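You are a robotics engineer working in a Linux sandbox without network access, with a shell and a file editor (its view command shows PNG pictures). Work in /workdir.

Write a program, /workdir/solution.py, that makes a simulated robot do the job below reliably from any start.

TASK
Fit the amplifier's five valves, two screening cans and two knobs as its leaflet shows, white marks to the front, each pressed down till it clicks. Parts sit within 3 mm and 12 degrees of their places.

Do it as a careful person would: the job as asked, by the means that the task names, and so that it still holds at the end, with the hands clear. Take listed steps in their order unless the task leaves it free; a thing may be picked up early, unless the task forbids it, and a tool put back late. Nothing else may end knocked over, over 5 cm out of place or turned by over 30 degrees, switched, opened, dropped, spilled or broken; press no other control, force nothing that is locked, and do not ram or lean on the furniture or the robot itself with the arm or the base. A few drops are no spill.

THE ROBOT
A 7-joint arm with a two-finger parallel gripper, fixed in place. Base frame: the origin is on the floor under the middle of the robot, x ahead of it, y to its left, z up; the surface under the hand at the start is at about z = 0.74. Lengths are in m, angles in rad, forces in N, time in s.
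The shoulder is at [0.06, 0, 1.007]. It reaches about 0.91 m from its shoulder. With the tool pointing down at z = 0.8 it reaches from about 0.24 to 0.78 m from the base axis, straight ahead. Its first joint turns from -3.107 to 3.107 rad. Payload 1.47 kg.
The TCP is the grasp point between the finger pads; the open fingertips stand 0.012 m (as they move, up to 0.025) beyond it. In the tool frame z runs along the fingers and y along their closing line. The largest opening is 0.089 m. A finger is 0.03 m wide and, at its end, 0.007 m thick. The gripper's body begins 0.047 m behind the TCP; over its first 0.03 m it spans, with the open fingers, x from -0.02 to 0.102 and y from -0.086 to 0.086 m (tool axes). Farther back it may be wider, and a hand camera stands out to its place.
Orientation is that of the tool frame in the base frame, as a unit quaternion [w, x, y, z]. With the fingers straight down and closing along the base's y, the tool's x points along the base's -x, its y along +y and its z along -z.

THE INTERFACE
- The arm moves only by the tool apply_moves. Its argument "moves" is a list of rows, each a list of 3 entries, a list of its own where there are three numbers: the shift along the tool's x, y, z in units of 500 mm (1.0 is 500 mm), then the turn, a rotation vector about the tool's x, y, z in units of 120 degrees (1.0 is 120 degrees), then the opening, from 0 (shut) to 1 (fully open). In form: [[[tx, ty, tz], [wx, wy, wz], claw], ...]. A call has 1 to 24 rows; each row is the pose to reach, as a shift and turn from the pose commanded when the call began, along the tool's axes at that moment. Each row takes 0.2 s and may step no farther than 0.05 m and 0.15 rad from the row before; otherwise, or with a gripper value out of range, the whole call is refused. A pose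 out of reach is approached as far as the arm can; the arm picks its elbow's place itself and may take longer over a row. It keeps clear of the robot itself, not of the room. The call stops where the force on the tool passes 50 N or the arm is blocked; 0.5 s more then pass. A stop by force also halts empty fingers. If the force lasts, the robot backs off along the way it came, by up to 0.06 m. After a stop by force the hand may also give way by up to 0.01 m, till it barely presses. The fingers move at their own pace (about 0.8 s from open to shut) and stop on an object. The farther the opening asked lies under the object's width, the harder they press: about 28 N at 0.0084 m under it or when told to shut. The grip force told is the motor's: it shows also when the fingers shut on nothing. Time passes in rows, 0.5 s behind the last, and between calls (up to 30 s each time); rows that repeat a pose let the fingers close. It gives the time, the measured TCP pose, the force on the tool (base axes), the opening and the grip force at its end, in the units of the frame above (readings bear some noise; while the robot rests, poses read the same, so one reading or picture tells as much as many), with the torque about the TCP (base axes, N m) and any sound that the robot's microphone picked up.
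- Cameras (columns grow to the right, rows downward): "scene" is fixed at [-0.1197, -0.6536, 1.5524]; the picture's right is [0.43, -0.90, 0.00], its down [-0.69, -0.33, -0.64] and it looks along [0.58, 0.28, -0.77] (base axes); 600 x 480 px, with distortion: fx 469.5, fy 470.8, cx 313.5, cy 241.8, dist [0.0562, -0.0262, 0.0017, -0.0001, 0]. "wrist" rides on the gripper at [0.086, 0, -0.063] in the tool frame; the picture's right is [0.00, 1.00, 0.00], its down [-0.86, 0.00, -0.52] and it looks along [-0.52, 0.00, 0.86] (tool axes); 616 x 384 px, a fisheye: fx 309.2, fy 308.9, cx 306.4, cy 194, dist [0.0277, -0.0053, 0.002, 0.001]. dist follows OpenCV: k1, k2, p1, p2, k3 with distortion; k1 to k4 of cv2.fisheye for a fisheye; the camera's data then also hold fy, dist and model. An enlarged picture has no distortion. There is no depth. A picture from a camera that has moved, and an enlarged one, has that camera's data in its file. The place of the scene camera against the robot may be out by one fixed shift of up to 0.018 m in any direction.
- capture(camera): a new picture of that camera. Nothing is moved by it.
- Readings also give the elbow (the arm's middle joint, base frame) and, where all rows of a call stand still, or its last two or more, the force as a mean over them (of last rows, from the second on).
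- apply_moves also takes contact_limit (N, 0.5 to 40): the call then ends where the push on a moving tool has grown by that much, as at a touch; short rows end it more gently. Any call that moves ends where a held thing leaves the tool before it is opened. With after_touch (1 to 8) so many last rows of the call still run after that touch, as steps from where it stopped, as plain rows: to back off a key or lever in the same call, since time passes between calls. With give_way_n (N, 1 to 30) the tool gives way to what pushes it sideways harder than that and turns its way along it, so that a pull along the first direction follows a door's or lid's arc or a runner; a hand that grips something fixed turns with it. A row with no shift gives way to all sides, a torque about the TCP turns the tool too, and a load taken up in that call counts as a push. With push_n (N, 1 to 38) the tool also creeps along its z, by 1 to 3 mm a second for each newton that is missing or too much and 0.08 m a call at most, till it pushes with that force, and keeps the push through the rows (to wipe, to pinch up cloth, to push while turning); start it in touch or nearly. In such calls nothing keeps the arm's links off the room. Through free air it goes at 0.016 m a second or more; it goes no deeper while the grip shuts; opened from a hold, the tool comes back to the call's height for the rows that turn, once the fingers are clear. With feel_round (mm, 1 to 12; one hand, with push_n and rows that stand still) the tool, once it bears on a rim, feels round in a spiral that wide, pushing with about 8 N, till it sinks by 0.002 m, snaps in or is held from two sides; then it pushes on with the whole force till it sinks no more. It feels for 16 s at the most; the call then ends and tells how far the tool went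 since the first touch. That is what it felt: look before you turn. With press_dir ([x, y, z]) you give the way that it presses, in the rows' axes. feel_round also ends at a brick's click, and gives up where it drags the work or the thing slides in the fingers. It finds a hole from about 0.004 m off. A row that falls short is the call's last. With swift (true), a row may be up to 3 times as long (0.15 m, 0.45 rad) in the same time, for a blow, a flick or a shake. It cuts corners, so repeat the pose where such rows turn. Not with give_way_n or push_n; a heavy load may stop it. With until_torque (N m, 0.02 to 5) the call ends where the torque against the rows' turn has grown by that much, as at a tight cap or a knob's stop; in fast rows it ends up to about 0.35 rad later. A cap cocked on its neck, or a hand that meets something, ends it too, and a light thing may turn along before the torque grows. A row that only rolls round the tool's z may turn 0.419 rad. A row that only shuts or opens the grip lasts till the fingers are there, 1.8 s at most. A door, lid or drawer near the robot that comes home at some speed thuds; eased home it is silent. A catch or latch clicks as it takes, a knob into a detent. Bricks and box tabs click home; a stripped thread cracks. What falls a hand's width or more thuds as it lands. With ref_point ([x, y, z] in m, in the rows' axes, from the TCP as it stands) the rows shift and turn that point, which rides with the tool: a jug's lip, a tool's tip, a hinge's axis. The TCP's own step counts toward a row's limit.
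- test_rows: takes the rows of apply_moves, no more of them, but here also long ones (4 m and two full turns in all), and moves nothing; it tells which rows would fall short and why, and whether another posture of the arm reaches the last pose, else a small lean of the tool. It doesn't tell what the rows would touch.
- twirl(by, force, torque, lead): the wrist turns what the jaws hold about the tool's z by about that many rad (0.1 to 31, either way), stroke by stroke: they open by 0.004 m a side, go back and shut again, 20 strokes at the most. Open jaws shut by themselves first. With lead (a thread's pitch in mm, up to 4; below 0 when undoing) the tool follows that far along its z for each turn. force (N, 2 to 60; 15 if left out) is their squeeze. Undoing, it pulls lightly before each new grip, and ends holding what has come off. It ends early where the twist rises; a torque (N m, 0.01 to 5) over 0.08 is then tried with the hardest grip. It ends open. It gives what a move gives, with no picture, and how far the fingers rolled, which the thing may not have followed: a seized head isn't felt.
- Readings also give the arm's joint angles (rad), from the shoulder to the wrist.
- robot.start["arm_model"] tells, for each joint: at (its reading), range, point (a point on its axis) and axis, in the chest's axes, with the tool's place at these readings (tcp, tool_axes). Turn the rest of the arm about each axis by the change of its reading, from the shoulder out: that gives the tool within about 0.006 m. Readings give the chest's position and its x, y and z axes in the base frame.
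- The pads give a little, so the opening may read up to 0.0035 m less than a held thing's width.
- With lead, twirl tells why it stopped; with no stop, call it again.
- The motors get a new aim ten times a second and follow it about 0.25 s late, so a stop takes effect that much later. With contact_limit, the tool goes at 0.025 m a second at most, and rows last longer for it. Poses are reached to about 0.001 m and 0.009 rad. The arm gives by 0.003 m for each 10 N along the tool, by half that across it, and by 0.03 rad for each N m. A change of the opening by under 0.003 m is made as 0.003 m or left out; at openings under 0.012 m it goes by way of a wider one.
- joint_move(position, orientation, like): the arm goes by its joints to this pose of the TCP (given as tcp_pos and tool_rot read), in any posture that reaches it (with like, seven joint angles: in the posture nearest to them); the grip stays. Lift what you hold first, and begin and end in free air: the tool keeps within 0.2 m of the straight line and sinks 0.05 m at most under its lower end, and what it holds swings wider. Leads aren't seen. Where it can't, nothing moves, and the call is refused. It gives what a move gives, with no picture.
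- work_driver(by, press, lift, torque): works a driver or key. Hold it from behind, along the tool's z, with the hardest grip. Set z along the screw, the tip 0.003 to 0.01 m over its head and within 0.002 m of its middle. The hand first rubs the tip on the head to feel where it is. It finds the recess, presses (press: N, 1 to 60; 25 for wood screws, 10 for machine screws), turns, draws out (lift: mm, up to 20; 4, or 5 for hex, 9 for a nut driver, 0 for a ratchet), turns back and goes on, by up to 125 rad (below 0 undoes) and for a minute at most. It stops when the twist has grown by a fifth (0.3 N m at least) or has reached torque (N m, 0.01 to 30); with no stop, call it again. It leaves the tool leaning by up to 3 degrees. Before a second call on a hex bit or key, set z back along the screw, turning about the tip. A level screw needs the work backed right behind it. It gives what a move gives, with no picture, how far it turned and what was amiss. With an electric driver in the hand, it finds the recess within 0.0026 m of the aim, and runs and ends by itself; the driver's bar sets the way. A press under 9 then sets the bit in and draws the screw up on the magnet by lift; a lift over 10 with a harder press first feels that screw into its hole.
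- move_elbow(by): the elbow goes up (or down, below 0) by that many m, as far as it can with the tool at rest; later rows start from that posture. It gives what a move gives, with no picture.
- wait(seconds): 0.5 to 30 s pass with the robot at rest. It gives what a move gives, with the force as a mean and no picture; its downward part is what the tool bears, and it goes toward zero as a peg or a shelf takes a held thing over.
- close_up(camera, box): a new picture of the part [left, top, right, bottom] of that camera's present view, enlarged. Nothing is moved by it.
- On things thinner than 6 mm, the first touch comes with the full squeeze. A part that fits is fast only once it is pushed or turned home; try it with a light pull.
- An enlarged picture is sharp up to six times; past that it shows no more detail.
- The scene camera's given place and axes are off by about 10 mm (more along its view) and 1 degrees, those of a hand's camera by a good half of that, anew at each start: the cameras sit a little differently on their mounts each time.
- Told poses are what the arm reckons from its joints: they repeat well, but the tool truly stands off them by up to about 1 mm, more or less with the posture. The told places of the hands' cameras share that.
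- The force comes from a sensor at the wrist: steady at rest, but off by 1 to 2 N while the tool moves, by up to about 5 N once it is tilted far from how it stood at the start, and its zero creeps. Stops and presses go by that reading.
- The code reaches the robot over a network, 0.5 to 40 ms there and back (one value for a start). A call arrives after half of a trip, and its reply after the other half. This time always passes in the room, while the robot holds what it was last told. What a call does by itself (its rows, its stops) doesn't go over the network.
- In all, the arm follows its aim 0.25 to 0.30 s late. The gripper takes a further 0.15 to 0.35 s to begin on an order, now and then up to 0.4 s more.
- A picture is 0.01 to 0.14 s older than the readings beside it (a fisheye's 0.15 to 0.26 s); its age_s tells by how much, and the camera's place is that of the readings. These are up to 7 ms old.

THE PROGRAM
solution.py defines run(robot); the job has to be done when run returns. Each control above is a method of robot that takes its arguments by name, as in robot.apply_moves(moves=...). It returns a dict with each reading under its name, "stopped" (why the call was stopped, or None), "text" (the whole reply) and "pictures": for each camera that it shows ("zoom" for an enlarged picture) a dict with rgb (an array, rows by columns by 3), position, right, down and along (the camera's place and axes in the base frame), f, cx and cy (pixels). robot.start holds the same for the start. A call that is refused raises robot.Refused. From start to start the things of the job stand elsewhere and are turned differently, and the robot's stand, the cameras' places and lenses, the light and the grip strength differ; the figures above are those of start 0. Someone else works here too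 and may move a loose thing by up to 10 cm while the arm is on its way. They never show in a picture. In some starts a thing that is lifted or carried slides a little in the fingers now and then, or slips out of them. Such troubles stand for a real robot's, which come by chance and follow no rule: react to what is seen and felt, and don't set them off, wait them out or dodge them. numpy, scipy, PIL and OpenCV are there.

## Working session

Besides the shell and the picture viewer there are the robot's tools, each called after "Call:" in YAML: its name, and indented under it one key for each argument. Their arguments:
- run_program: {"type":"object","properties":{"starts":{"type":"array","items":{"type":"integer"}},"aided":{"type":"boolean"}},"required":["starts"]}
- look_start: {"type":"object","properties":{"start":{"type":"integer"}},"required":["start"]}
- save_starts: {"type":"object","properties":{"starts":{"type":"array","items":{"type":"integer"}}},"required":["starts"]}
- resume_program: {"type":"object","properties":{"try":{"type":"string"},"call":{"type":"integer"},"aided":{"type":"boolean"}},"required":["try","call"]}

Start 0 reads:
clock: 0.0
tcp_pos: [0.425, -0.3232, 1.0392]
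tool_rot: [0.0, 0.0, 1.0, 0.0]
force: [0.0, 0.0, 0.0]
wrist_torque: [0.0, 0.0, 0.0]
gripper_width: 0.0889
gripper_force: 0.1
joint angles: [-0.665, 0.028, -0.059, 1.801, 0.002, 1.312, 2.416]
elbow: [0.1058, -0.04, 1.2982]
chest position: [0.0001, -0.0001, 1.0069]
chest axes: [[1.0, 0.0, 0.0], [0.0, 1.0, 0.0], [0.0, 0.0, 1.0]]
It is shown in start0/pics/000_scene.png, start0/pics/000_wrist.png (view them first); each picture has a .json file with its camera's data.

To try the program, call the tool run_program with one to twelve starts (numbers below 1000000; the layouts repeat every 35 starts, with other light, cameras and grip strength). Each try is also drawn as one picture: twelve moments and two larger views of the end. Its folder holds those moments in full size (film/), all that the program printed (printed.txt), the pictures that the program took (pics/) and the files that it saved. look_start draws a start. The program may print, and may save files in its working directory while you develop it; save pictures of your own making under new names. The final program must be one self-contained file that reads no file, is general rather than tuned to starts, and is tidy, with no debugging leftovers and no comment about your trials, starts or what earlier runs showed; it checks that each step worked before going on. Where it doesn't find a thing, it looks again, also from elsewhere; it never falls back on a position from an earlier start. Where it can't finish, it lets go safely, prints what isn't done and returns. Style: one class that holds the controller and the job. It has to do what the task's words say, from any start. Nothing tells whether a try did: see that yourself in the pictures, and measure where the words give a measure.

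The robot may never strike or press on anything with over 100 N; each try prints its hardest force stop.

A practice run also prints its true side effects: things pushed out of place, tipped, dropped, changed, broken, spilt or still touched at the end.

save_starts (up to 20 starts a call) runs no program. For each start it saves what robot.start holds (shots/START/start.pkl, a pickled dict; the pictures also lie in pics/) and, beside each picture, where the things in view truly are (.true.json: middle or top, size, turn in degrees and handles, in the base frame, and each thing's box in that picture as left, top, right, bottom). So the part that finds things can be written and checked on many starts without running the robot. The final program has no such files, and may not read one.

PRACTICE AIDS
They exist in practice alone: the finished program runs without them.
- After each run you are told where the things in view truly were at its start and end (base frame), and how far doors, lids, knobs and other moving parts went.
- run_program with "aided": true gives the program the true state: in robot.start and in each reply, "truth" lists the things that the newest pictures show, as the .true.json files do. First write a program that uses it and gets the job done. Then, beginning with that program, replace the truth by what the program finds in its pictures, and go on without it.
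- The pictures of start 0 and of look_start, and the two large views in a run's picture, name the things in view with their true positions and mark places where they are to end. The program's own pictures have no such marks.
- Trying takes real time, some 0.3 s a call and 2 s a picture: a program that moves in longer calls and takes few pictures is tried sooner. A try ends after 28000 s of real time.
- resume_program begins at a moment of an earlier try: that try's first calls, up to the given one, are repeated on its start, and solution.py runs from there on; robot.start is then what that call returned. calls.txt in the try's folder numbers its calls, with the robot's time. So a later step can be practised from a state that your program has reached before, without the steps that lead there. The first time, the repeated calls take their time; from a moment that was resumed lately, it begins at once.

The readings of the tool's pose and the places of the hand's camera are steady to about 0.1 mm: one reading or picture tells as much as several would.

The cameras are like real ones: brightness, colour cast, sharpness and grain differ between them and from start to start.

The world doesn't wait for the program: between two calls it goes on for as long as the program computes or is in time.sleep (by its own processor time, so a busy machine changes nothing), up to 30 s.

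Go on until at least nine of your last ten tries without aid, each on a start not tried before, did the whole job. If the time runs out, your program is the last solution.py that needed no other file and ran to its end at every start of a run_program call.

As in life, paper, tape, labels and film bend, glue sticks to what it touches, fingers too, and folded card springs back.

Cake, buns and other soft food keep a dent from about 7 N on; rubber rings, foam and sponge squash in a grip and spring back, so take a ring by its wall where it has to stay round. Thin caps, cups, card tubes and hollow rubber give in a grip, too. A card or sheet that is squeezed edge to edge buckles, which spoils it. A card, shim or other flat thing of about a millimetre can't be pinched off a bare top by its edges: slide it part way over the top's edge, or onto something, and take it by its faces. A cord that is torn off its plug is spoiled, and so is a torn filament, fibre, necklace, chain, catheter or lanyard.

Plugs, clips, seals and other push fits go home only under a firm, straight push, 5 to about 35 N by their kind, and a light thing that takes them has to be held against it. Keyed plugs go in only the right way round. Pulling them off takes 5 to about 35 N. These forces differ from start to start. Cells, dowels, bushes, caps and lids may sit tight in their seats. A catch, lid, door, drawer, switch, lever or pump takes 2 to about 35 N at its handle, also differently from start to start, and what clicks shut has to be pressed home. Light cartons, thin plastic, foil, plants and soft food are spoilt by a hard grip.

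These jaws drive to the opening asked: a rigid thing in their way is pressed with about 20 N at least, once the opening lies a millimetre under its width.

```bash
cd /workdir; ls -laR . | head -50; cat start0/pics/*.json; nproc; free -g; python3 -c "import cv2, scipy, numpy; print(cv2.__version__, scipy.__version__, numpy.__version__)"
```

```text
.:
total 16
drwxr-xr-x  4 agent agent 4096 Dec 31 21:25 .
drwxr-xr-x 22 root  root  4096 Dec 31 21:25 ..
drwxr-xr-x  2 agent agent 4096 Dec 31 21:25 pics
drwxr-xr-x  3 agent agent 4096 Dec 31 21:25 start0

./pics:
total 8
drwxr-xr-x 2 agent agent 4096 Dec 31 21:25 .
drwxr-xr-x 4 agent agent 4096 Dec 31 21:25 ..

./start0:
total 12
drwxr-xr-x 3 agent agent 4096 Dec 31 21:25 .
drwxr-xr-x 4 agent agent 4096 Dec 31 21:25 ..
drwxr-xr-x 2 agent agent 4096 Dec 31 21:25 pics

./start0/pics:
total 804
drwxr-xr-x 2 agent agent   4096 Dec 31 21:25 .
drwxr-xr-x 3 agent agent   4096 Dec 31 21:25 ..
-rw-r--r-- 1 agent agent    278 Jan  1  1970 000_scene.json
-rw-r--r-- 1 agent agent 438043 Jan  1  1970 000_scene.png
-rw-r--r-- 1 agent agent    270 Jan  1  1970 000_wrist.json
-rw-r--r-- 1 agent agent 368498 Jan  1  1970 000_wrist.png
{"position": [-0.1197, -0.6536, 1.5524], "right": [0.4338, -0.901, 0.0], "down": [-0.6935, -0.3339, -0.6384], "along": [0.5753, 0.2769, -0.7697], "f": 469.5, "cx": 313.5, "cy": 241.8, "fy": 470.8, "dist": [0.0562, -0.0262, 0.0017, -0.0001, 0], "model": "radial", "age_s": 0.025}{"position": [0.3398, -0.323, 1.1026], "right": [0.0008, 1.0, -0.0014], "down": [0.8552, 0.0001, 0.5183], "along": [0.5183, -0.0017, -0.8552], "f": 309.2, "cx": 306.4, "cy": 194.0, "fy": 308.9, "dist": [0.0277, -0.0053, 0.002, 0.001], "model": "fisheye", "age_s": 0.256}2
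               total        used        free      shared  buff/cache   available
Mem:               3           0           3           0           0           3
Swap:              0           0           0
4.12.0 1.16.1 2.3.5
```

View /workdir/start0/pics/000_scene.png

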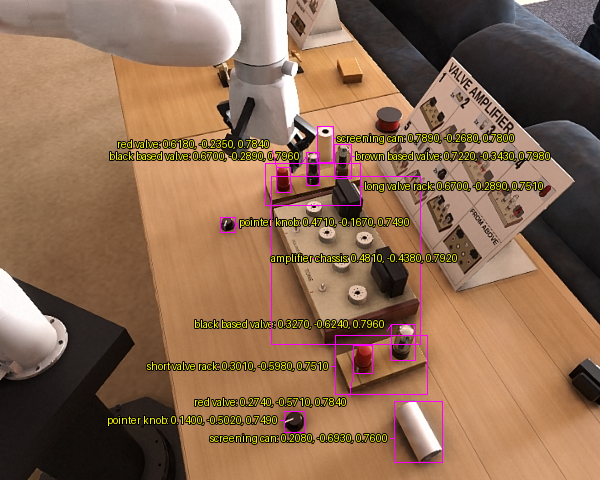

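View /workdir/start0/pics/000_wrist.png

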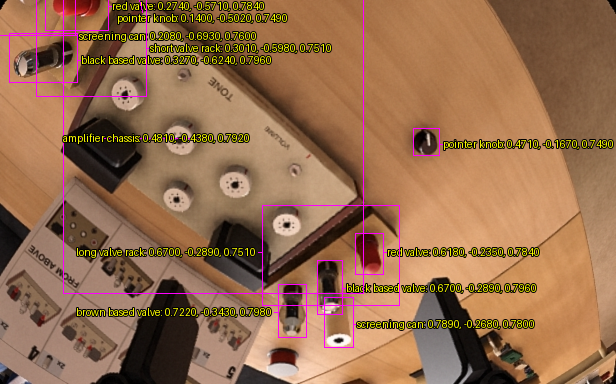

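Call:
save_starts:
  starts: [0,1,2,3,4,5,6,7,8,9,10,11,12,13,14,15,16,17,18,19]

```text
shots/0: start.pkl, pics/000_scene.true.json, pics/000_wrist.true.json
shots/1: start.pkl, pics/000_scene.true.json, pics/000_wrist.true.json
shots/2: start.pkl, pics/000_scene.true.json, pics/000_wrist.true.json
shots/3: start.pkl, pics/000_scene.true.json, pics/000_wrist.true.json
shots/4: start.pkl, pics/000_scene.true.json, pics/000_wrist.true.json
shots/5: start.pkl, pics/000_scene.true.json, pics/000_wrist.true.json
shots/6: start.pkl, pics/000_scene.true.json, pics/000_wrist.true.json
shots/7: start.pkl, pics/000_scene.true.json, pics/000_wrist.true.json
shots/8: start.pkl, pics/000_scene.true.json, pics/000_wrist.true.json
shots/9: start.pkl, pics/000_scene.true.json, pics/000_wrist.true.json
shots/10: start.pkl, pics/000_scene.true.json, pics/000_wrist.true.json
shots/11: start.pkl, pics/000_scene.true.json, pics/000_wrist.true.json
shots/12: start.pkl, pics/000_scene.true.json, pics/000_wrist.true.json
shots/13: start.pkl, pics/000_scene.true.json, pics/000_wrist.true.json
shots/14: start.pkl, pics/000_scene.true.json, pics/000_wrist.true.json
shots/15: start.pkl, pics/000_scene.true.json, pics/000_wrist.true.json
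shots/16: start.pkl, pics/000_scene.true.json, pics/000_wrist.true.json
shots/17: start.pkl, pics/000_scene.true.json, pics/000_wrist.true.json
shots/18: start.pkl, pics/000_scene.true.json, pics/000_wrist.true.json
shots/19: start.pkl, pics/000_scene.true.json, pics/000_wrist.true.json
```

Call:
look_start:
  start: 1

```text
clock: 0.0
tcp_pos: [0.4632, -0.2541, 1.0466]
tool_rot: [0.0, 0.001, 1.0, 0.0]
force: [0.0, 0.0, 0.0]
wrist_torque: [0.0, 0.0, 0.0]
gripper_width: 0.0888
gripper_force: 0.0
joint angles: [-0.546, -0.009, -0.016, 1.822, 0.0, 1.33, 2.581]
elbow: [0.1021, -0.0271, 1.3]
chest position: [-0.0001, 0.0, 1.0068]
chest axes: [[1.0, -0.0004, 0.0], [0.0004, 1.0, 0.0], [0.0, 0.0, 1.0]]
pictures: runs/002_start1/pics/000_scene.png, runs/002_start1/pics/000_wrist.png
```

Call:
save_starts:
  starts: [20,21,22,23,24,25,26,27,28,29,30,31,32,33,34]

```text
shots/20: start.pkl, pics/000_scene.true.json, pics/000_wrist.true.json
shots/21: start.pkl, pics/000_scene.true.json, pics/000_wrist.true.json
shots/22: start.pkl, pics/000_scene.true.json, pics/000_wrist.true.json
shots/23: start.pkl, pics/000_scene.true.json, pics/000_wrist.true.json
shots/24: start.pkl, pics/000_scene.true.json, pics/000_wrist.true.json
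shots/25: start.pkl, pics/000_scene.true.json, pics/000_wrist.true.json
shots/26: start.pkl, pics/000_scene.true.json, pics/000_wrist.true.json
shots/27: start.pkl, pics/000_scene.true.json, pics/000_wrist.true.json
shots/28: start.pkl, pics/000_scene.true.json, pics/000_wrist.true.json
shots/29: start.pkl, pics/000_scene.true.json, pics/000_wrist.true.json
shots/30: start.pkl, pics/000_scene.true.json, pics/000_wrist.true.json
shots/31: start.pkl, pics/000_scene.true.json, pics/000_wrist.true.json
shots/32: start.pkl, pics/000_scene.true.json, pics/000_wrist.true.json
shots/33: start.pkl, pics/000_scene.true.json, pics/000_wrist.true.json
shots/34: start.pkl, pics/000_scene.true.json, pics/000_wrist.true.json
```

```bash
cd /workdir; ls -R shots/0 runs; cat shots/0/pics/000_scene.true.json; echo; python3 -c "
import pickle
d=pickle.load(open('shots/0/start.pkl','rb'))
for k,v in d.items():
    if k=='pictures':
        for c,p in v.items():
            print(c,{a:(b if a!='rgb' else b.shape) for a,b in p.items()})
    else: print(k,repr(v))
"
```

```text
runs:
002_start1

runs/002_start1:
pics

runs/002_start1/pics:
000_scene.json
000_scene.png
000_wrist.json
000_wrist.png

shots/0:
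pics
start.pkl

shots/0/pics:
000_scene.json
000_scene.png
000_scene.true.json
000_wrist.json
000_wrist.png
000_wrist.true.json
{"time_s": 0.0, "things": [{"name": "brown based valve", "centre": [0.722, -0.343, 0.798], "size": [0.042, 0.041, 0.1], "yaw": -116.0, "tilt": 0, "foot_top_z": [0.748, 0.848], "box": [334, 144, 351, 178]}, {"name": "black based valve", "centre": [0.67, -0.289, 0.796], "size": [0.032, 0.032, 0.096], "yaw": -86.0, "tilt": 0, "foot_top_z": [0.748, 0.844], "box": [306, 152, 319, 185]}, {"name": "black based valve", "centre": [0.327, -0.624, 0.796], "size": [0.032, 0.032, 0.096], "yaw": 175.0, "tilt": 0, "foot_top_z": [0.748, 0.844], "box": [391, 324, 415, 360]}, {"name": "red valve", "centre": [0.274, -0.571, 0.784], "size": [0.032, 0.032, 0.072], "yaw": -100.0, "tilt": 0, "foot_top_z": [0.748, 0.82], "box": [353, 345, 372, 373]}, {"name": "red valve", "centre": [0.618, -0.235, 0.784], "size": [0.032, 0.032, 0.072], "yaw": -171.0, "tilt": 0, "foot_top_z": [0.748, 0.82], "box": [276, 167, 290, 192]}, {"name": "screening can", "centre": [0.789, -0.268, 0.78], "size": [0.041, 0.041, 0.08], "yaw": -162.0, "tilt": 0, "foot_top_z": [0.74, 0.82], "box": [317, 126, 333, 162]}, {"name": "screening can", "centre": [0.208, -0.693, 0.76], "size": [0.041, 0.041, 0.08], "yaw": -133.0, "tilt": 90, "foot_top_z": [0.74, 0.781], "box": [394, 401, 442, 462]}, {"name": "pointer knob", "centre": [0.471, -0.167, 0.749], "size": [0.032, 0.034, 0.019], "yaw": -75.0, "tilt": 0, "foot_top_z": [0.74, 0.759], "box": [220, 217, 235, 232]}, {"name": "pointer knob", "centre": [0.14, -0.502, 0.749], "size": [0.032, 0.034, 0.019], "yaw": -133.0, "tilt": 0, "foot_top_z": [0.74, 0.759], "box": [284, 411, 304, 432]}, {"name": "amplifier chassis", "centre": [0.481, -0.438, 0.792], "size":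 [0.344, 0.194, 0.104], "yaw": -135.0, "tilt": 0, "foot_top_z": [0.74, 0.844], "box": [271, 176, 420, 344]}, {"name": "long valve rack", "centre": [0.67, -0.289, 0.751], "size": [0.064, 0.225, 0.022], "yaw": -136.0, "tilt": 0, "foot_top_z": [0.74, 0.762], "box": [265, 163, 360, 205]}, {"name": "short valve rack", "centre": [0.301, -0.598, 0.751], "size": [0.064, 0.15, 0.022], "yaw": -135.0, "tilt": 0, "foot_top_z": [0.74, 0.762], "box": [335, 335, 427, 394]}]}
stopped None
text 'clock: 0.0\ntcp_pos: [0.425, -0.3232, 1.0392]\ntool_rot: [0.0, 0.0, 1.0, 0.0]\nforce: [0.0, 0.0, 0.0]\nwrist_torque: [0.0, 0.0, 0.0]\ngripper_width: 0.0889\ngripper_force: 0.1\njoint angles: [-0.665, 0.028, -0.059, 1.801, 0.002, 1.312, 2.416]\nelbow: [0.1058, -0.04, 1.2982]\nchest position: [0.0001, -0.0001, 1.0069]\nchest axes: [[1.0, 0.0, 0.0], [0.0, 1.0, 0.0], [0.0, 0.0, 1.0]]'
clock 0.0
tcp_pos [0.425, -0.3232, 1.0392]
tool_rot [0.0, 0.0, 1.0, 0.0]
force [0.0, 0.0, 0.0]
wrist_torque [0.0, 0.0, 0.0]
gripper_width 0.0889
gripper_force 0.1
joint angles [-0.665, 0.028, -0.059, 1.801, 0.002, 1.312, 2.416]
elbow [0.1058, -0.04, 1.2982]
chest position [0.0001, -0.0001, 1.0069]
chest axes [[1.0, 0.0, 0.0], [0.0, 1.0, 0.0], [0.0, 0.0, 1.0]]
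scene {'position': array([-0.1197, -0.6536,  1.5524]), 'right': array([ 0.4338, -0.901 ,  0.    ]), 'down': array([-0.6935, -0.3339, -0.6384]), 'along': array([ 0.5753,  0.2769, -0.7697]), 'f': 469.5, 'cx': 313.5, 'cy': 241.8, 'fy': 470.8, 'dist': array([ 0.0562, -0.0262,  0.0017, -0.0001,  0.    ]), 'model': 'radial', 'age_s': 0.025, 'rgb': (480, 600, 3)}
wrist {'position': array([ 0.3398, -0.323 ,  1.1026]), 'right': array([ 8.0e-04,  1.0e+00, -1.4e-03]), 'down': array([8.552e-01, 1.000e-04, 5.183e-01]), 'along': array([ 0.5183, -0.0017, -0.8552]), 'f': 309.2, 'cx': 306.4, 'cy': 194.0, 'fy': 308.9, 'dist': array([ 0.0277, -0.0053,  0.002 ,  0.001 ]), 'model': 'fisheye', 'age_s': 0.256, 'rgb': (384, 616, 3)}
arm_model {'at': [-0.66567, 0.0281, -0.05969, 1.80083, 0.0014, 1.31301, 2.41641], 'range': [[-3.05433, 3.05433], [-2.02458, 2.05949], [-3.05433, 3.05433], [-0.05236, 3.15905], [-3.05433, 3.05433], [-1.65806, 3.10669], [-3.05433, 3.05433]], 'point': [[0.06, 0.0, 0.0], [0.06, 0.0, 0.0], [0.0665, -0.0051, 0.2929], [0.1057, -0.0399, 0.2914], [0.3683, -0.2727, 0.2789], [0.3683, -0.2727, 0.2789], [0.4251, -0.3232, 0.1819]], 'axis': [[0.0, 0.0, 1.0], [0.6176, 0.7865, 0.0], [0.0221, -0.0173, 0.9996], [0.6634, 0.7483, -0.0017], [0.7232, -0.6417, -0.2553], [0.6637, 0.748, -0.0004], [-0.0005, 0.0, -1.0]], 'slides': [False, False, False, False, False, False, False], 'tcp': [0.425, -0.3232, 0.0321], 'tool_axes': [[-1.0, 0.0005, 0.0005], [0.0005, 1.0, 0.0], [-0.0005, 0.0, -1.0]]}
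```

View /workdir/runs/002_start1/pics/000_scene.png

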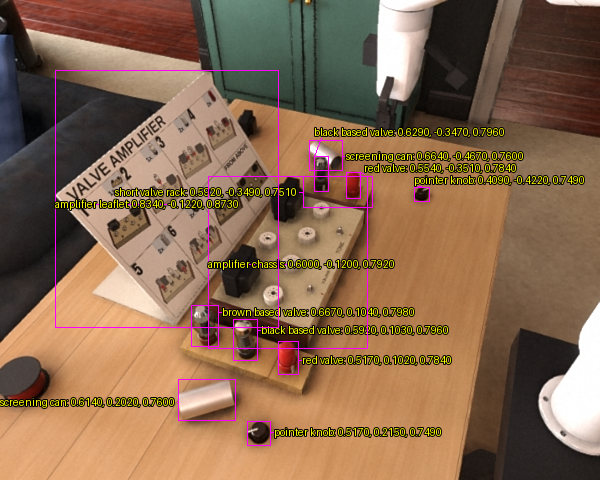

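```bash
cd /workdir; mkdir -p dev view; cat > dev/sheet.py <<'E'
import pickle, numpy as np, cv2, json
for g in range(6):
    ims=[]
    for s in range(g*6,min(35,g*6+6)):
        d=pickle.load(open(f'shots/{s}/start.pkl','rb'))
        im=d['pictures']['scene']['rgb'][:,:,::-1].copy()
        print(s, im.shape, d['pictures']['wrist']['rgb'].shape, d['pictures']['scene']['position'], d['pictures']['scene']['f'], d['pictures']['wrist']['f'], d['tcp_pos'], d['tool_rot'])
        im=cv2.resize(im,(600,480))
        cv2.putText(im,str(s),(5,25),0,1,(0,255,255),2)
        ims.append(im)
    while len(ims)<6: ims.append(np.zeros_like(ims[0]))
    cv2.imwrite(f'view/sheet{g}.png',np.vstack([np.hstack(ims[:3]),np.hstack(ims[3:])]))
E
python3 dev/sheet.py
```

```text
0 (480, 600, 3) (384, 616, 3) [-0.1197 -0.6536  1.5524] 469.5 309.2 [0.425, -0.3232, 1.0392] [0.0, 0.0, 1.0, 0.0]
1 (480, 600, 3) (384, 616, 3) [0.3157 0.4705 1.5081] 494.1 309.2 [0.4632, -0.2541, 1.0466] [0.0, 0.001, 1.0, 0.0]
2 (480, 600, 3) (384, 616, 3) [ 0.1231 -0.6268  1.3985] 559.6 309.2 [0.3874, 0.0575, 1.0821] [-0.001, 0.001, 1.0, -0.001]
3 (480, 600, 3) (384, 616, 3) [ 0.0783 -0.6513  1.3552] 501.6 309.2 [0.3769, -0.1221, 1.1112] [0.0, 0.001, 1.0, 0.0]
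4 (480, 600, 3) (384, 616, 3) [ 0.1875 -0.4801  1.5595] 496.9 309.2 [0.4554, 0.0837, 1.014] [0.0, 0.001, 1.0, 0.001]
5 (480, 600, 3) (384, 616, 3) [0.1965 0.5258 1.5349] 518.9 309.2 [0.5123, -0.0336, 1.0106] [0.001, 0.002, 1.0, -0.001]
6 (480, 600, 3) (384, 616, 3) [ 0.0281 -1.0721  2.083 ] 652.5 309.2 [0.4283, 0.2511, 1.1041] [0.0, 0.001, 1.0, 0.0]
7 (480, 600, 3) (384, 616, 3) [-1.5000e-03 -8.6690e-01  1.6369e+00] 652.5 309.2 [0.4252, 0.3229, 1.0436] [0.0, 0.001, 1.0, 0.0]
8 (480, 600, 3) (384, 616, 3) [0.0687 0.4246 1.4152] 552.4 309.2 [0.4426, -0.299, 1.0285] [0.0, 0.001, 1.0, 0.0]
9 (480, 600, 3) (384, 616, 3) [-0.0577 -0.7389  1.5554] 652.5 309.2 [0.39, -0.078, 1.1008] [0.002, 0.002, 1.0, 0.0]
10 (480, 600, 3) (384, 616, 3) [ 0.171  -0.5227  1.5422] 545.2 309.2 [0.2079, -0.32, 1.0342] [0.001, 0.0, 1.0, 0.0]
11 (480, 600, 3) (384, 616, 3) [ 0.336  -0.6323  1.3849] 529.0 309.2 [0.4441, 0.0628, 1.0147] [0.001, 0.0, 1.0, -0.001]
12 (480, 600, 3) (384, 616, 3) [0.3995 0.5838 1.3334] 492.8 309.2 [0.4928, -0.085, 1.1036] [0.0, -0.001, 1.0, 0.0]
13 (480, 600, 3) (384, 616, 3) [-0.009  -0.6886  1.3593] 517.4 309.2 [0.4422, -0.2997, 1.0318] [0.001, 0.0, 1.0, 0.0]
14 (480, 600, 3) (384, 616, 3) [ 0.2413 -0.7301  1.3839] 549.8 309.2 [0.4557, 0.2032, 1.1038] [0.0, 0.001, 1.0, 0.0]
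15 (480, 600, 3) (384, 616, 3) [0.1493 0.4423 1.4685] 536.6 309.2 [0.433, -0.1625, 1.0082] [-0.001, 0.001, 1.0, 0.0]
16 (480, 600, 3) (384, 616, 3) [ 0.3283 -0.5864  1.5873] 488.6 309.2 [0.3912, -0.0206, 1.0985] [0.001, 0.0, 1.0, 0.0]
17 (480, 600, 3) (384, 616, 3) [0.1593 0.2899 1.5634] 526.7 309.2 [0.2913, -0.3065, 1.0391] [0.0, 0.0, 1.0, 0.0]
18 (480, 600, 3) (384, 616, 3) [ 0.2974 -0.7642  1.3445] 546.3 309.2 [0.5318, -0.0503, 1.0359] [0.0, 0.0, 1.0, 0.001]
19 (480, 600, 3) (384, 616, 3) [ 0.3101 -0.5973  1.5326] 499.1 309.2 [0.3871, 0.0621, 1.0976] [0.001, 0.0, 1.0, 0.0]
20 (480, 600, 3) (384, 616, 3) [ 0.3139 -0.7222  1.4844] 499.8 309.2 [0.3565, -0.0556, 1.0919] [-0.002, -0.003, 1.0, -0.003]
21 (480, 600, 3) (384, 616, 3) [0.0946 0.3326 1.4561] 564.8 309.2 [0.4148, -0.3362, 1.0354] [0.0, 0.0, 1.0, 0.0]
22 (480, 600, 3) (384, 616, 3) [ 0.384  -0.623   1.6214] 452.7 309.2 [0.4525, -0.0988, 1.0154] [0.0, -0.001, 1.0, -0.001]
23 (480, 600, 3) (384, 616, 3) [ 0.1844 -0.7602  1.3269] 548.7 309.2 [0.3571, -0.1757, 1.1039] [0.0, 0.001, 1.0, 0.001]
24 (480, 600, 3) (384, 616, 3) [0.0233 0.6871 1.4877] 652.5 309.2 [0.4127, -0.2108, 1.0737] [0.0, 0.001, 1.0, -0.001]
25 (480, 600, 3) (384, 616, 3) [0.3153 0.5905 1.4794] 526.3 309.2 [0.2902, -0.2732, 1.042] [0.0, 0.001, 1.0, 0.0]
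26 (480, 600, 3) (384, 616, 3) [0.1232 0.6347 1.5878] 453.9 309.2 [0.1848, 0.3308, 1.0496] [0.0, 0.001, 1.0, 0.0]
27 (480, 600, 3) (384, 616, 3) [0.3422 0.6167 1.4185] 539.1 309.2 [0.4091, -0.0756, 1.0487] [0.001, 0.001, 1.0, -0.002]
28 (480, 600, 3) (384, 616, 3) [ 7.0000e-04 -4.0820e-01  1.4036e+00] 498.8 309.2 [0.403, -0.0796, 1.0796] [0.0, 0.0, 1.0, 0.0]
29 (480, 600, 3) (384, 616, 3) [ 0.2507 -0.7073  1.4241] 526.8 309.2 [0.3909, 0.0163, 1.1045] [0.0, 0.001, 1.0, 0.001]
30 (480, 600, 3) (384, 616, 3) [0.254  0.5313 1.4872] 465.1 309.2 [0.396, -0.3246, 1.0793] [0.0, 0.001, 1.0, 0.0]
31 (480, 600, 3) (384, 616, 3) [0.273  0.397  1.5889] 470.4 309.2 [0.3894, -0.0402, 1.0609] [-0.001, 0.0, 1.0, 0.0]
32 (480, 600, 3) (384, 616, 3) [0.1643 0.9257 1.51  ] 652.5 309.2 [0.4633, -0.1791, 1.0764] [0.0, 0.0, 1.0, 0.0]
33 (480, 600, 3) (384, 616, 3) [-0.0347 -0.7852  1.6472] 652.5 309.2 [0.3638, 0.139, 1.1135] [-0.001, 0.0, 1.0, 0.0]
34 (480, 600, 3) (384, 616, 3) [0.2307 0.74   1.7756] 621.3 309.2 [0.4634, -0.2192, 1.1013] [0.0, 0.001, 1.0, 0.0]
```

View /workdir/view/sheet0.png

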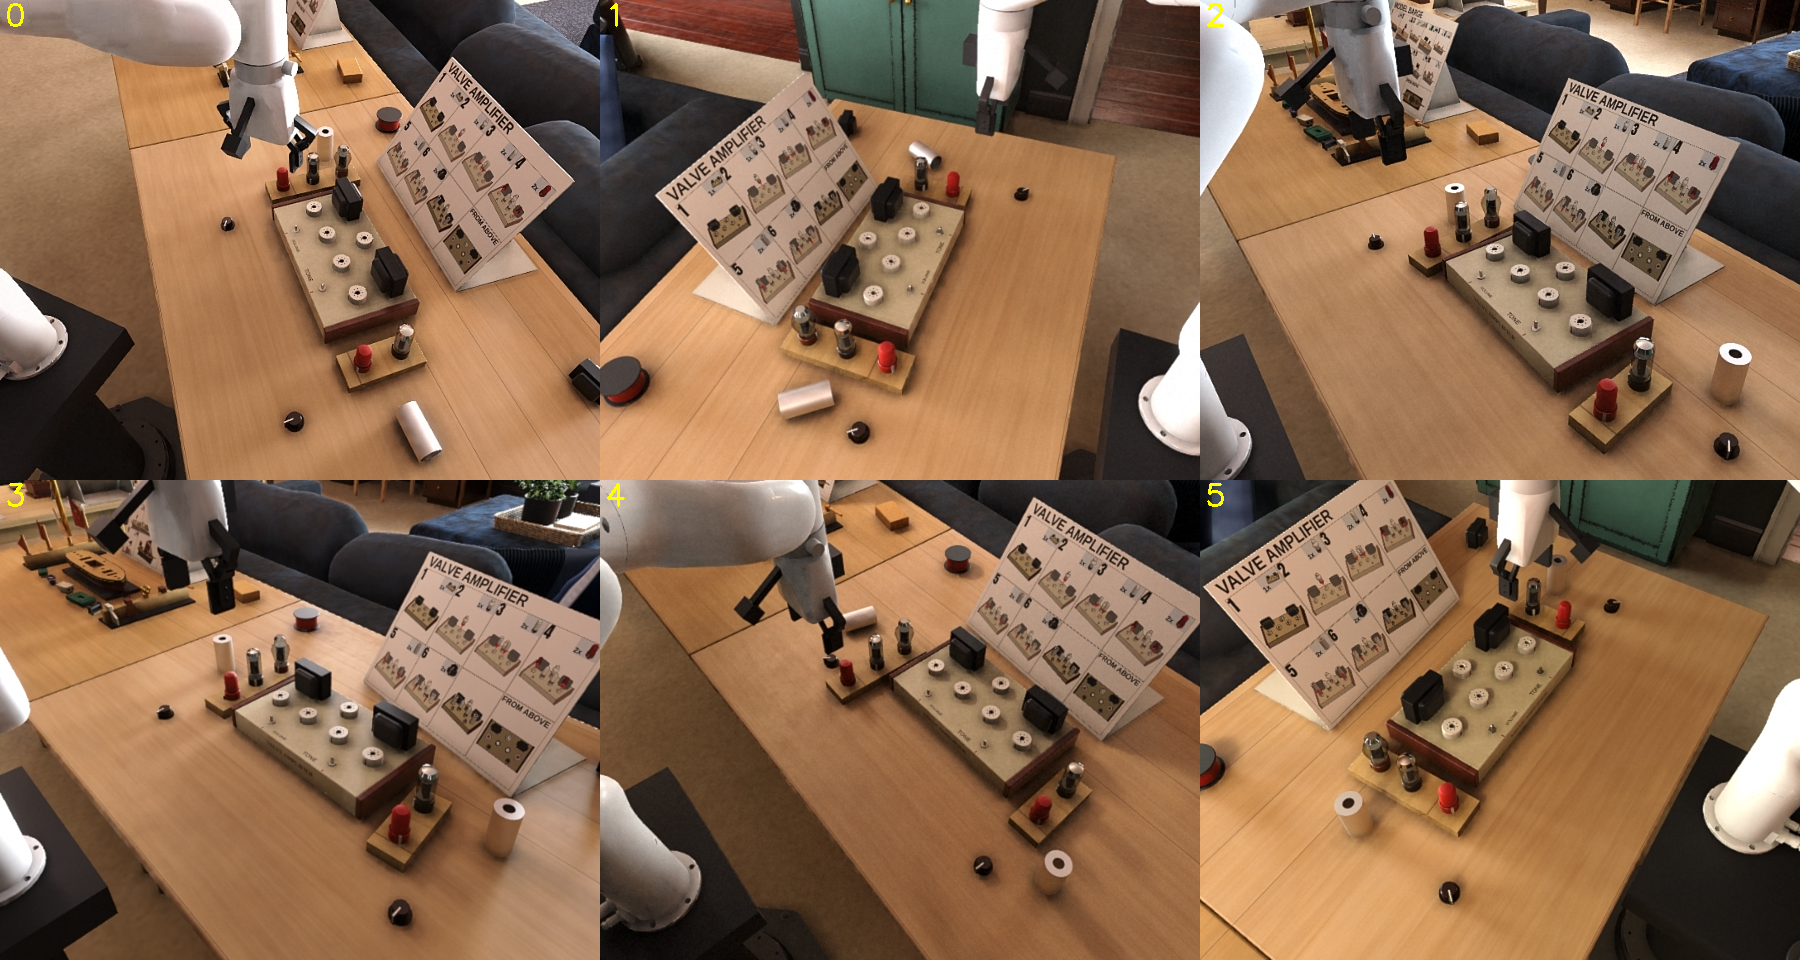

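View /workdir/view/sheet1.png

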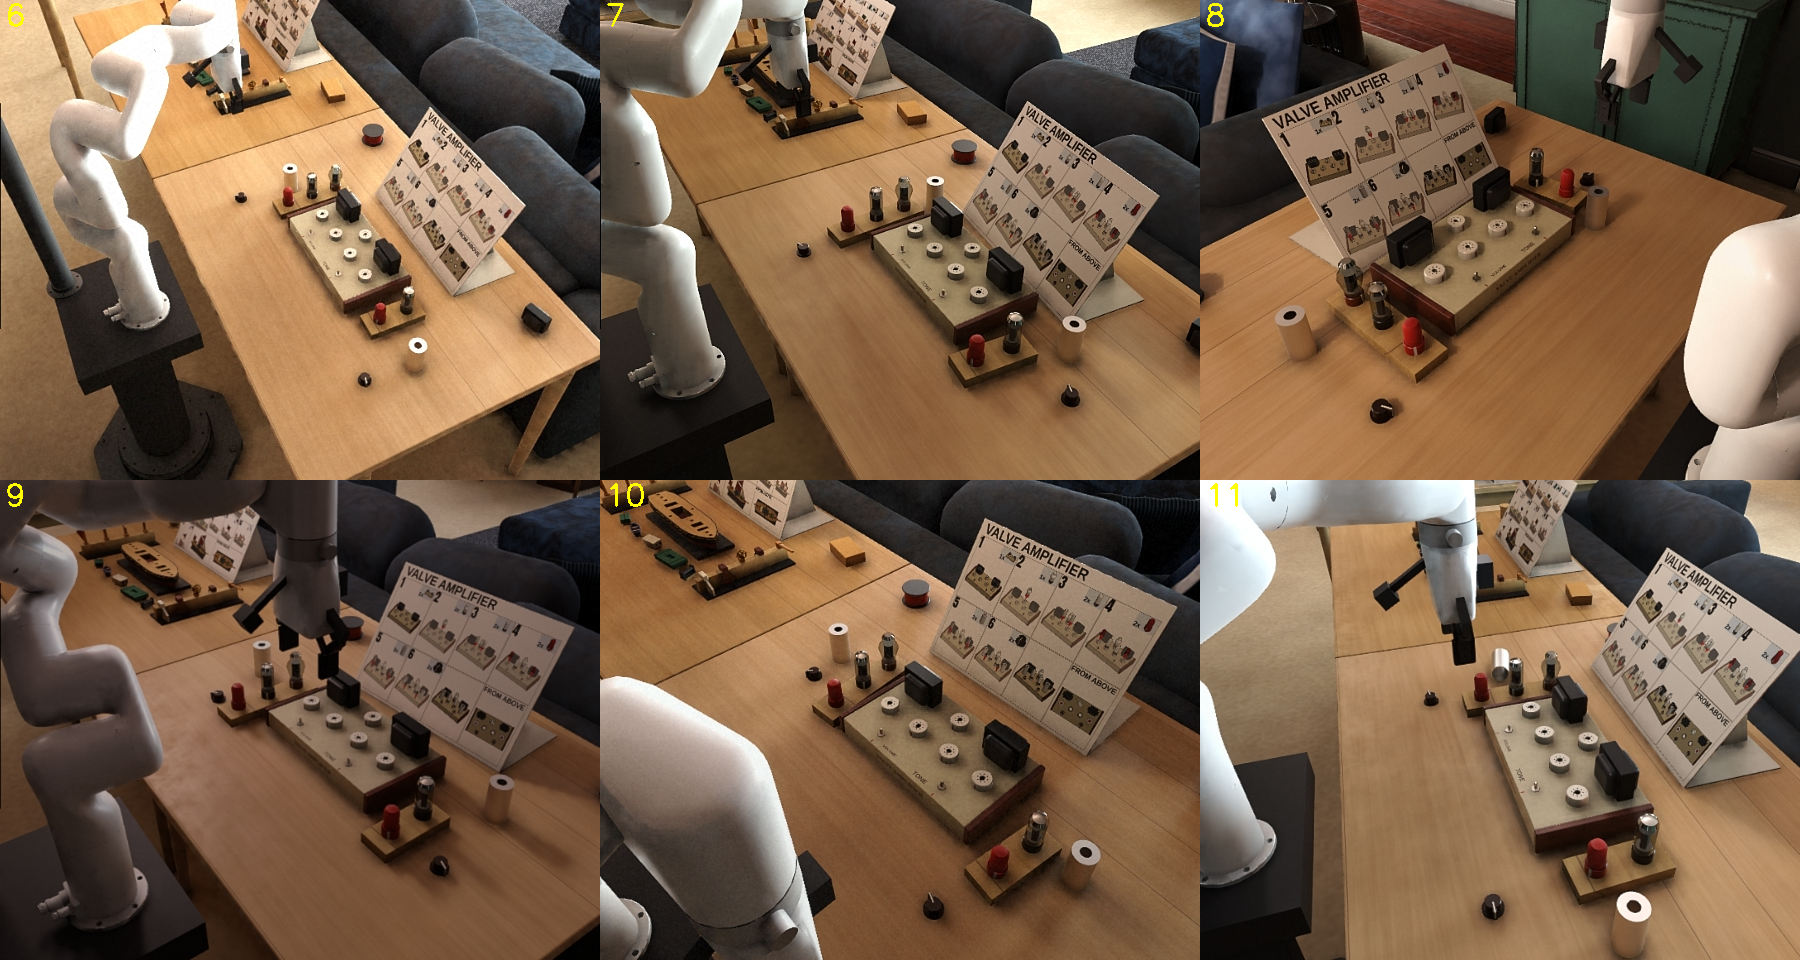

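View /workdir/view/sheet2.png

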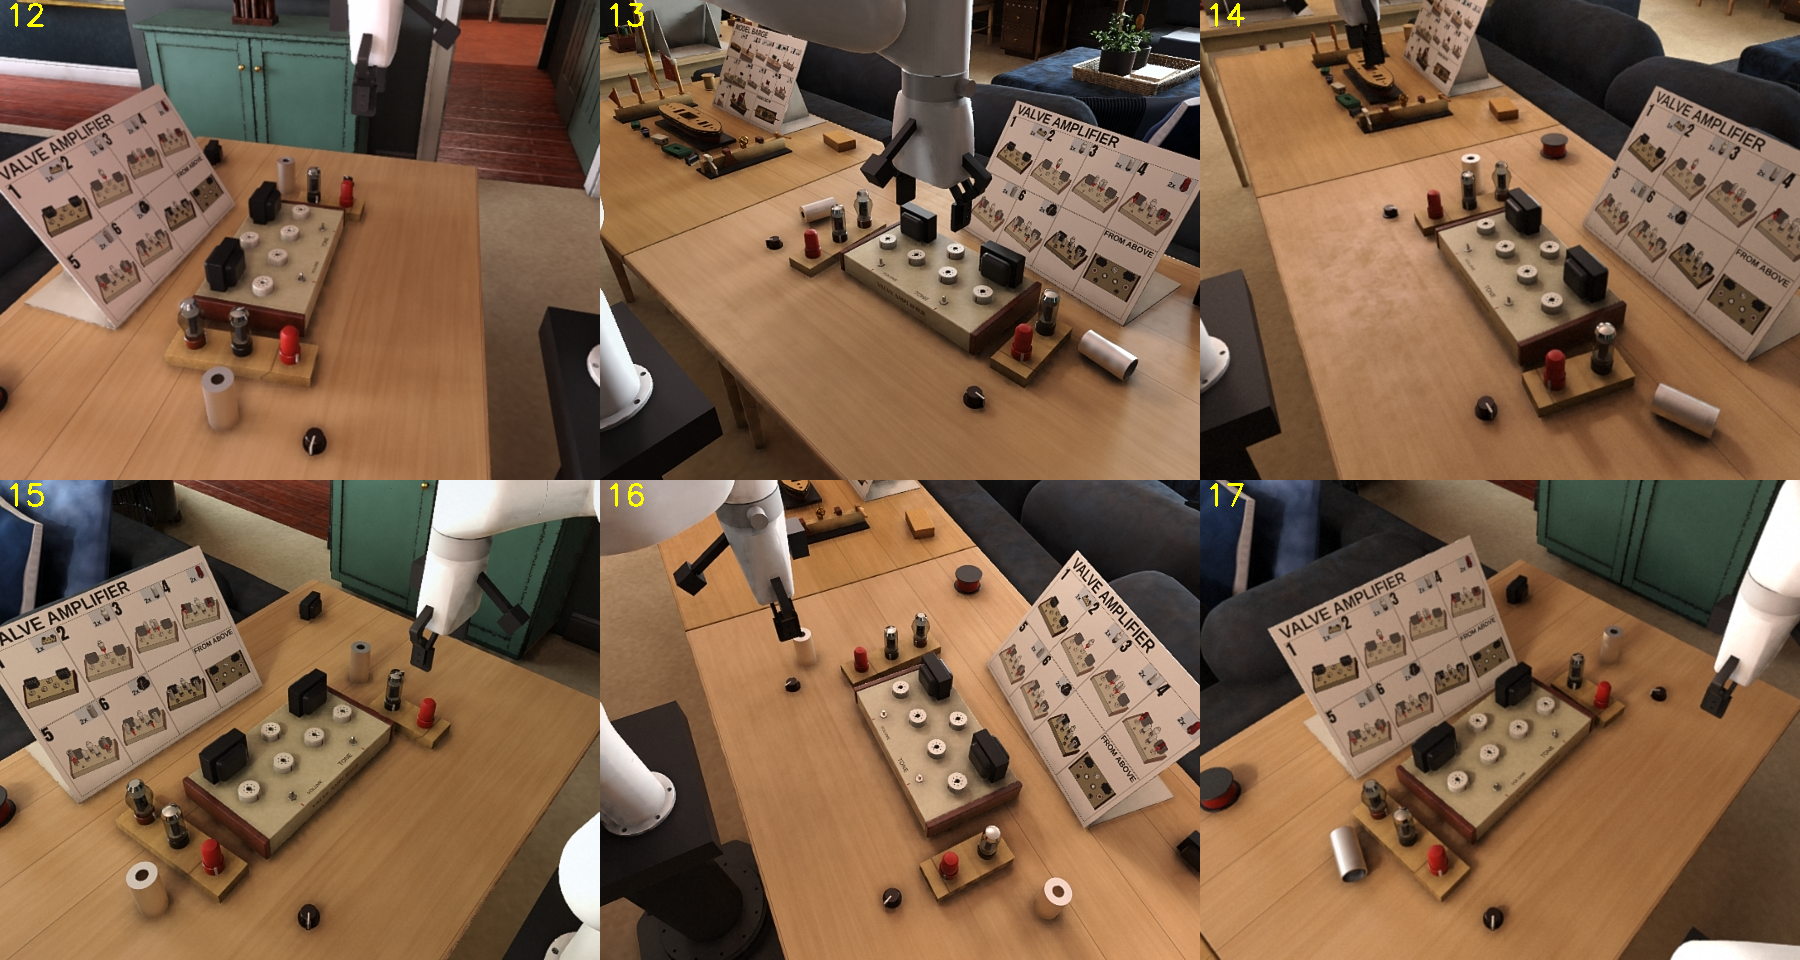

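```bash
cd /workdir; cat > dev/layout.py <<'E'
import json, numpy as np
for s in range(35):
    th={}
    L=[]
    for c in ('scene','wrist'):
        for t in json.load(open(f'shots/{s}/pics/000_{c}.true.json'))['things']:
            k=(t['name'],tuple(t['centre']))
            if k not in th: th[k]=t
    ch=[t for t in th.values() if 'chassis' in t['name']][0]
    a=np.radians(ch['yaw']); R=np.array([[np.cos(a),np.sin(a)],[-np.sin(a),np.cos(a)]])
    print('start',s,'chassis',ch['centre'],ch['yaw'],ch['size'])
    o=''
    for t in sorted(th.values(),key=lambda t:t['name']):
        if t is ch: continue
        p=R@(np.array(t['centre'][:2])-ch['centre'][:2])*1000
        r=np.hypot(*t['centre'][:2])
        o+=f" {t['name'][:3]}({p[0]:.0f},{p[1]:.0f} y{(t['yaw']-ch['yaw']+180)%360-180:.0f}"+(f" T{t['tilt']}" if t['tilt'] else '')+(f" r{r:.2f}" if t['name'][:3] in('scr',) else '')+")"
    print(o)
E
python3 dev/layout.py
```

```text
start 0 chassis [0.481, -0.438, 0.792] -135.0 [0.344, 0.194, 0.104]
 bla(-239,28 y49) bla(240,23 y-50) bro(-238,103 y19) lon(-239,28 y-1) poi(-185,-199 y60) poi(286,-196 y2) red(240,-52 y35) red(-240,-47 y-36) scr(-338,98 y-27 r0.83) scr(373,-13 y2 T90 r0.72) sho(240,-14 y0)
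start 1 chassis [0.6, -0.12, 0.792] -90.0 [0.344, 0.194, 0.104]
 amp(2,234 y-2) bla(-223,-8 y51) bla(227,29 y-47) bro(-224,67 y21) poi(-335,-83 y-141) poi(302,-191 y48) red(231,-46 y38) red(-222,-83 y-34) scr(-322,14 y128 T90 r0.65) scr(347,64 y-119 T90 r0.81) sho(229,-8 y3)
start 2 chassis [0.6, -0.02, 0.792] -90.0 [0.344, 0.194, 0.104]
 bla(-236,-12 y58) bla(237,-0 y-43) bro(-246,62 y28) lon(-236,-12 y8) poi(-351,-155 y-102) poi(368,28 y37) red(246,-75 y42) red(-226,-87 y-27) scr(-336,29 y-2 r0.70) scr(308,103 y-7 r0.78)
start 3 chassis [0.6, -0.12, 0.792] -90.0 [0.344, 0.194, 0.104]
 bla(-239,16 y52) bla(231,-15 y-41) bro(-243,91 y22) poi(-297,-173 y7) poi(317,-176 y4) red(242,-89 y44) red(-230,-51 y-106) scr(-364,23 y37 r0.67) scr(344,21 y3 r0.78)
start 4 chassis [0.7, -0.07, 0.792] -90.0 [0.344, 0.194, 0.104]
 bla(-228,-85 y49) bla(232,-13 y-48) bro(-226,-10 y19) lon(-228,-85 y-1) poi(-315,-148 y-37) poi(233,-216 y-2) red(235,-88 y37) red(-230,-160 y-36) scr(-378,-28 y75 T90 r0.74) scr(318,-153 y-21 r0.67)
start 5 chassis [0.55, 0.03, 0.792] -90.0 [0.344, 0.194, 0.104]
 amp(-15,300 y3) bla(-230,-10 y52) bla(240,49 y-50) bro(-230,58 y125) lon(-230,-10 y2) poi(-335,-166 y-39) poi(366,-81 y35) red(241,-26 y35) red(-227,-85 y-33) scr(-328,21 y-24 r0.67) scr(352,56 y35 r0.69) sho(241,11 y0)Traceback (most recent call last):
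  File "/workdir/dev/layout.py", line 9, in <module>
    ch=[t for t in th.values() if 'chassis' in t['name']][0]
       ~~~~~~~~~~~~~~~~~~~~~~~~~~~~~~~~~~~~~~~~~~~~~~~~~~^^^
IndexError: list index out of range
```

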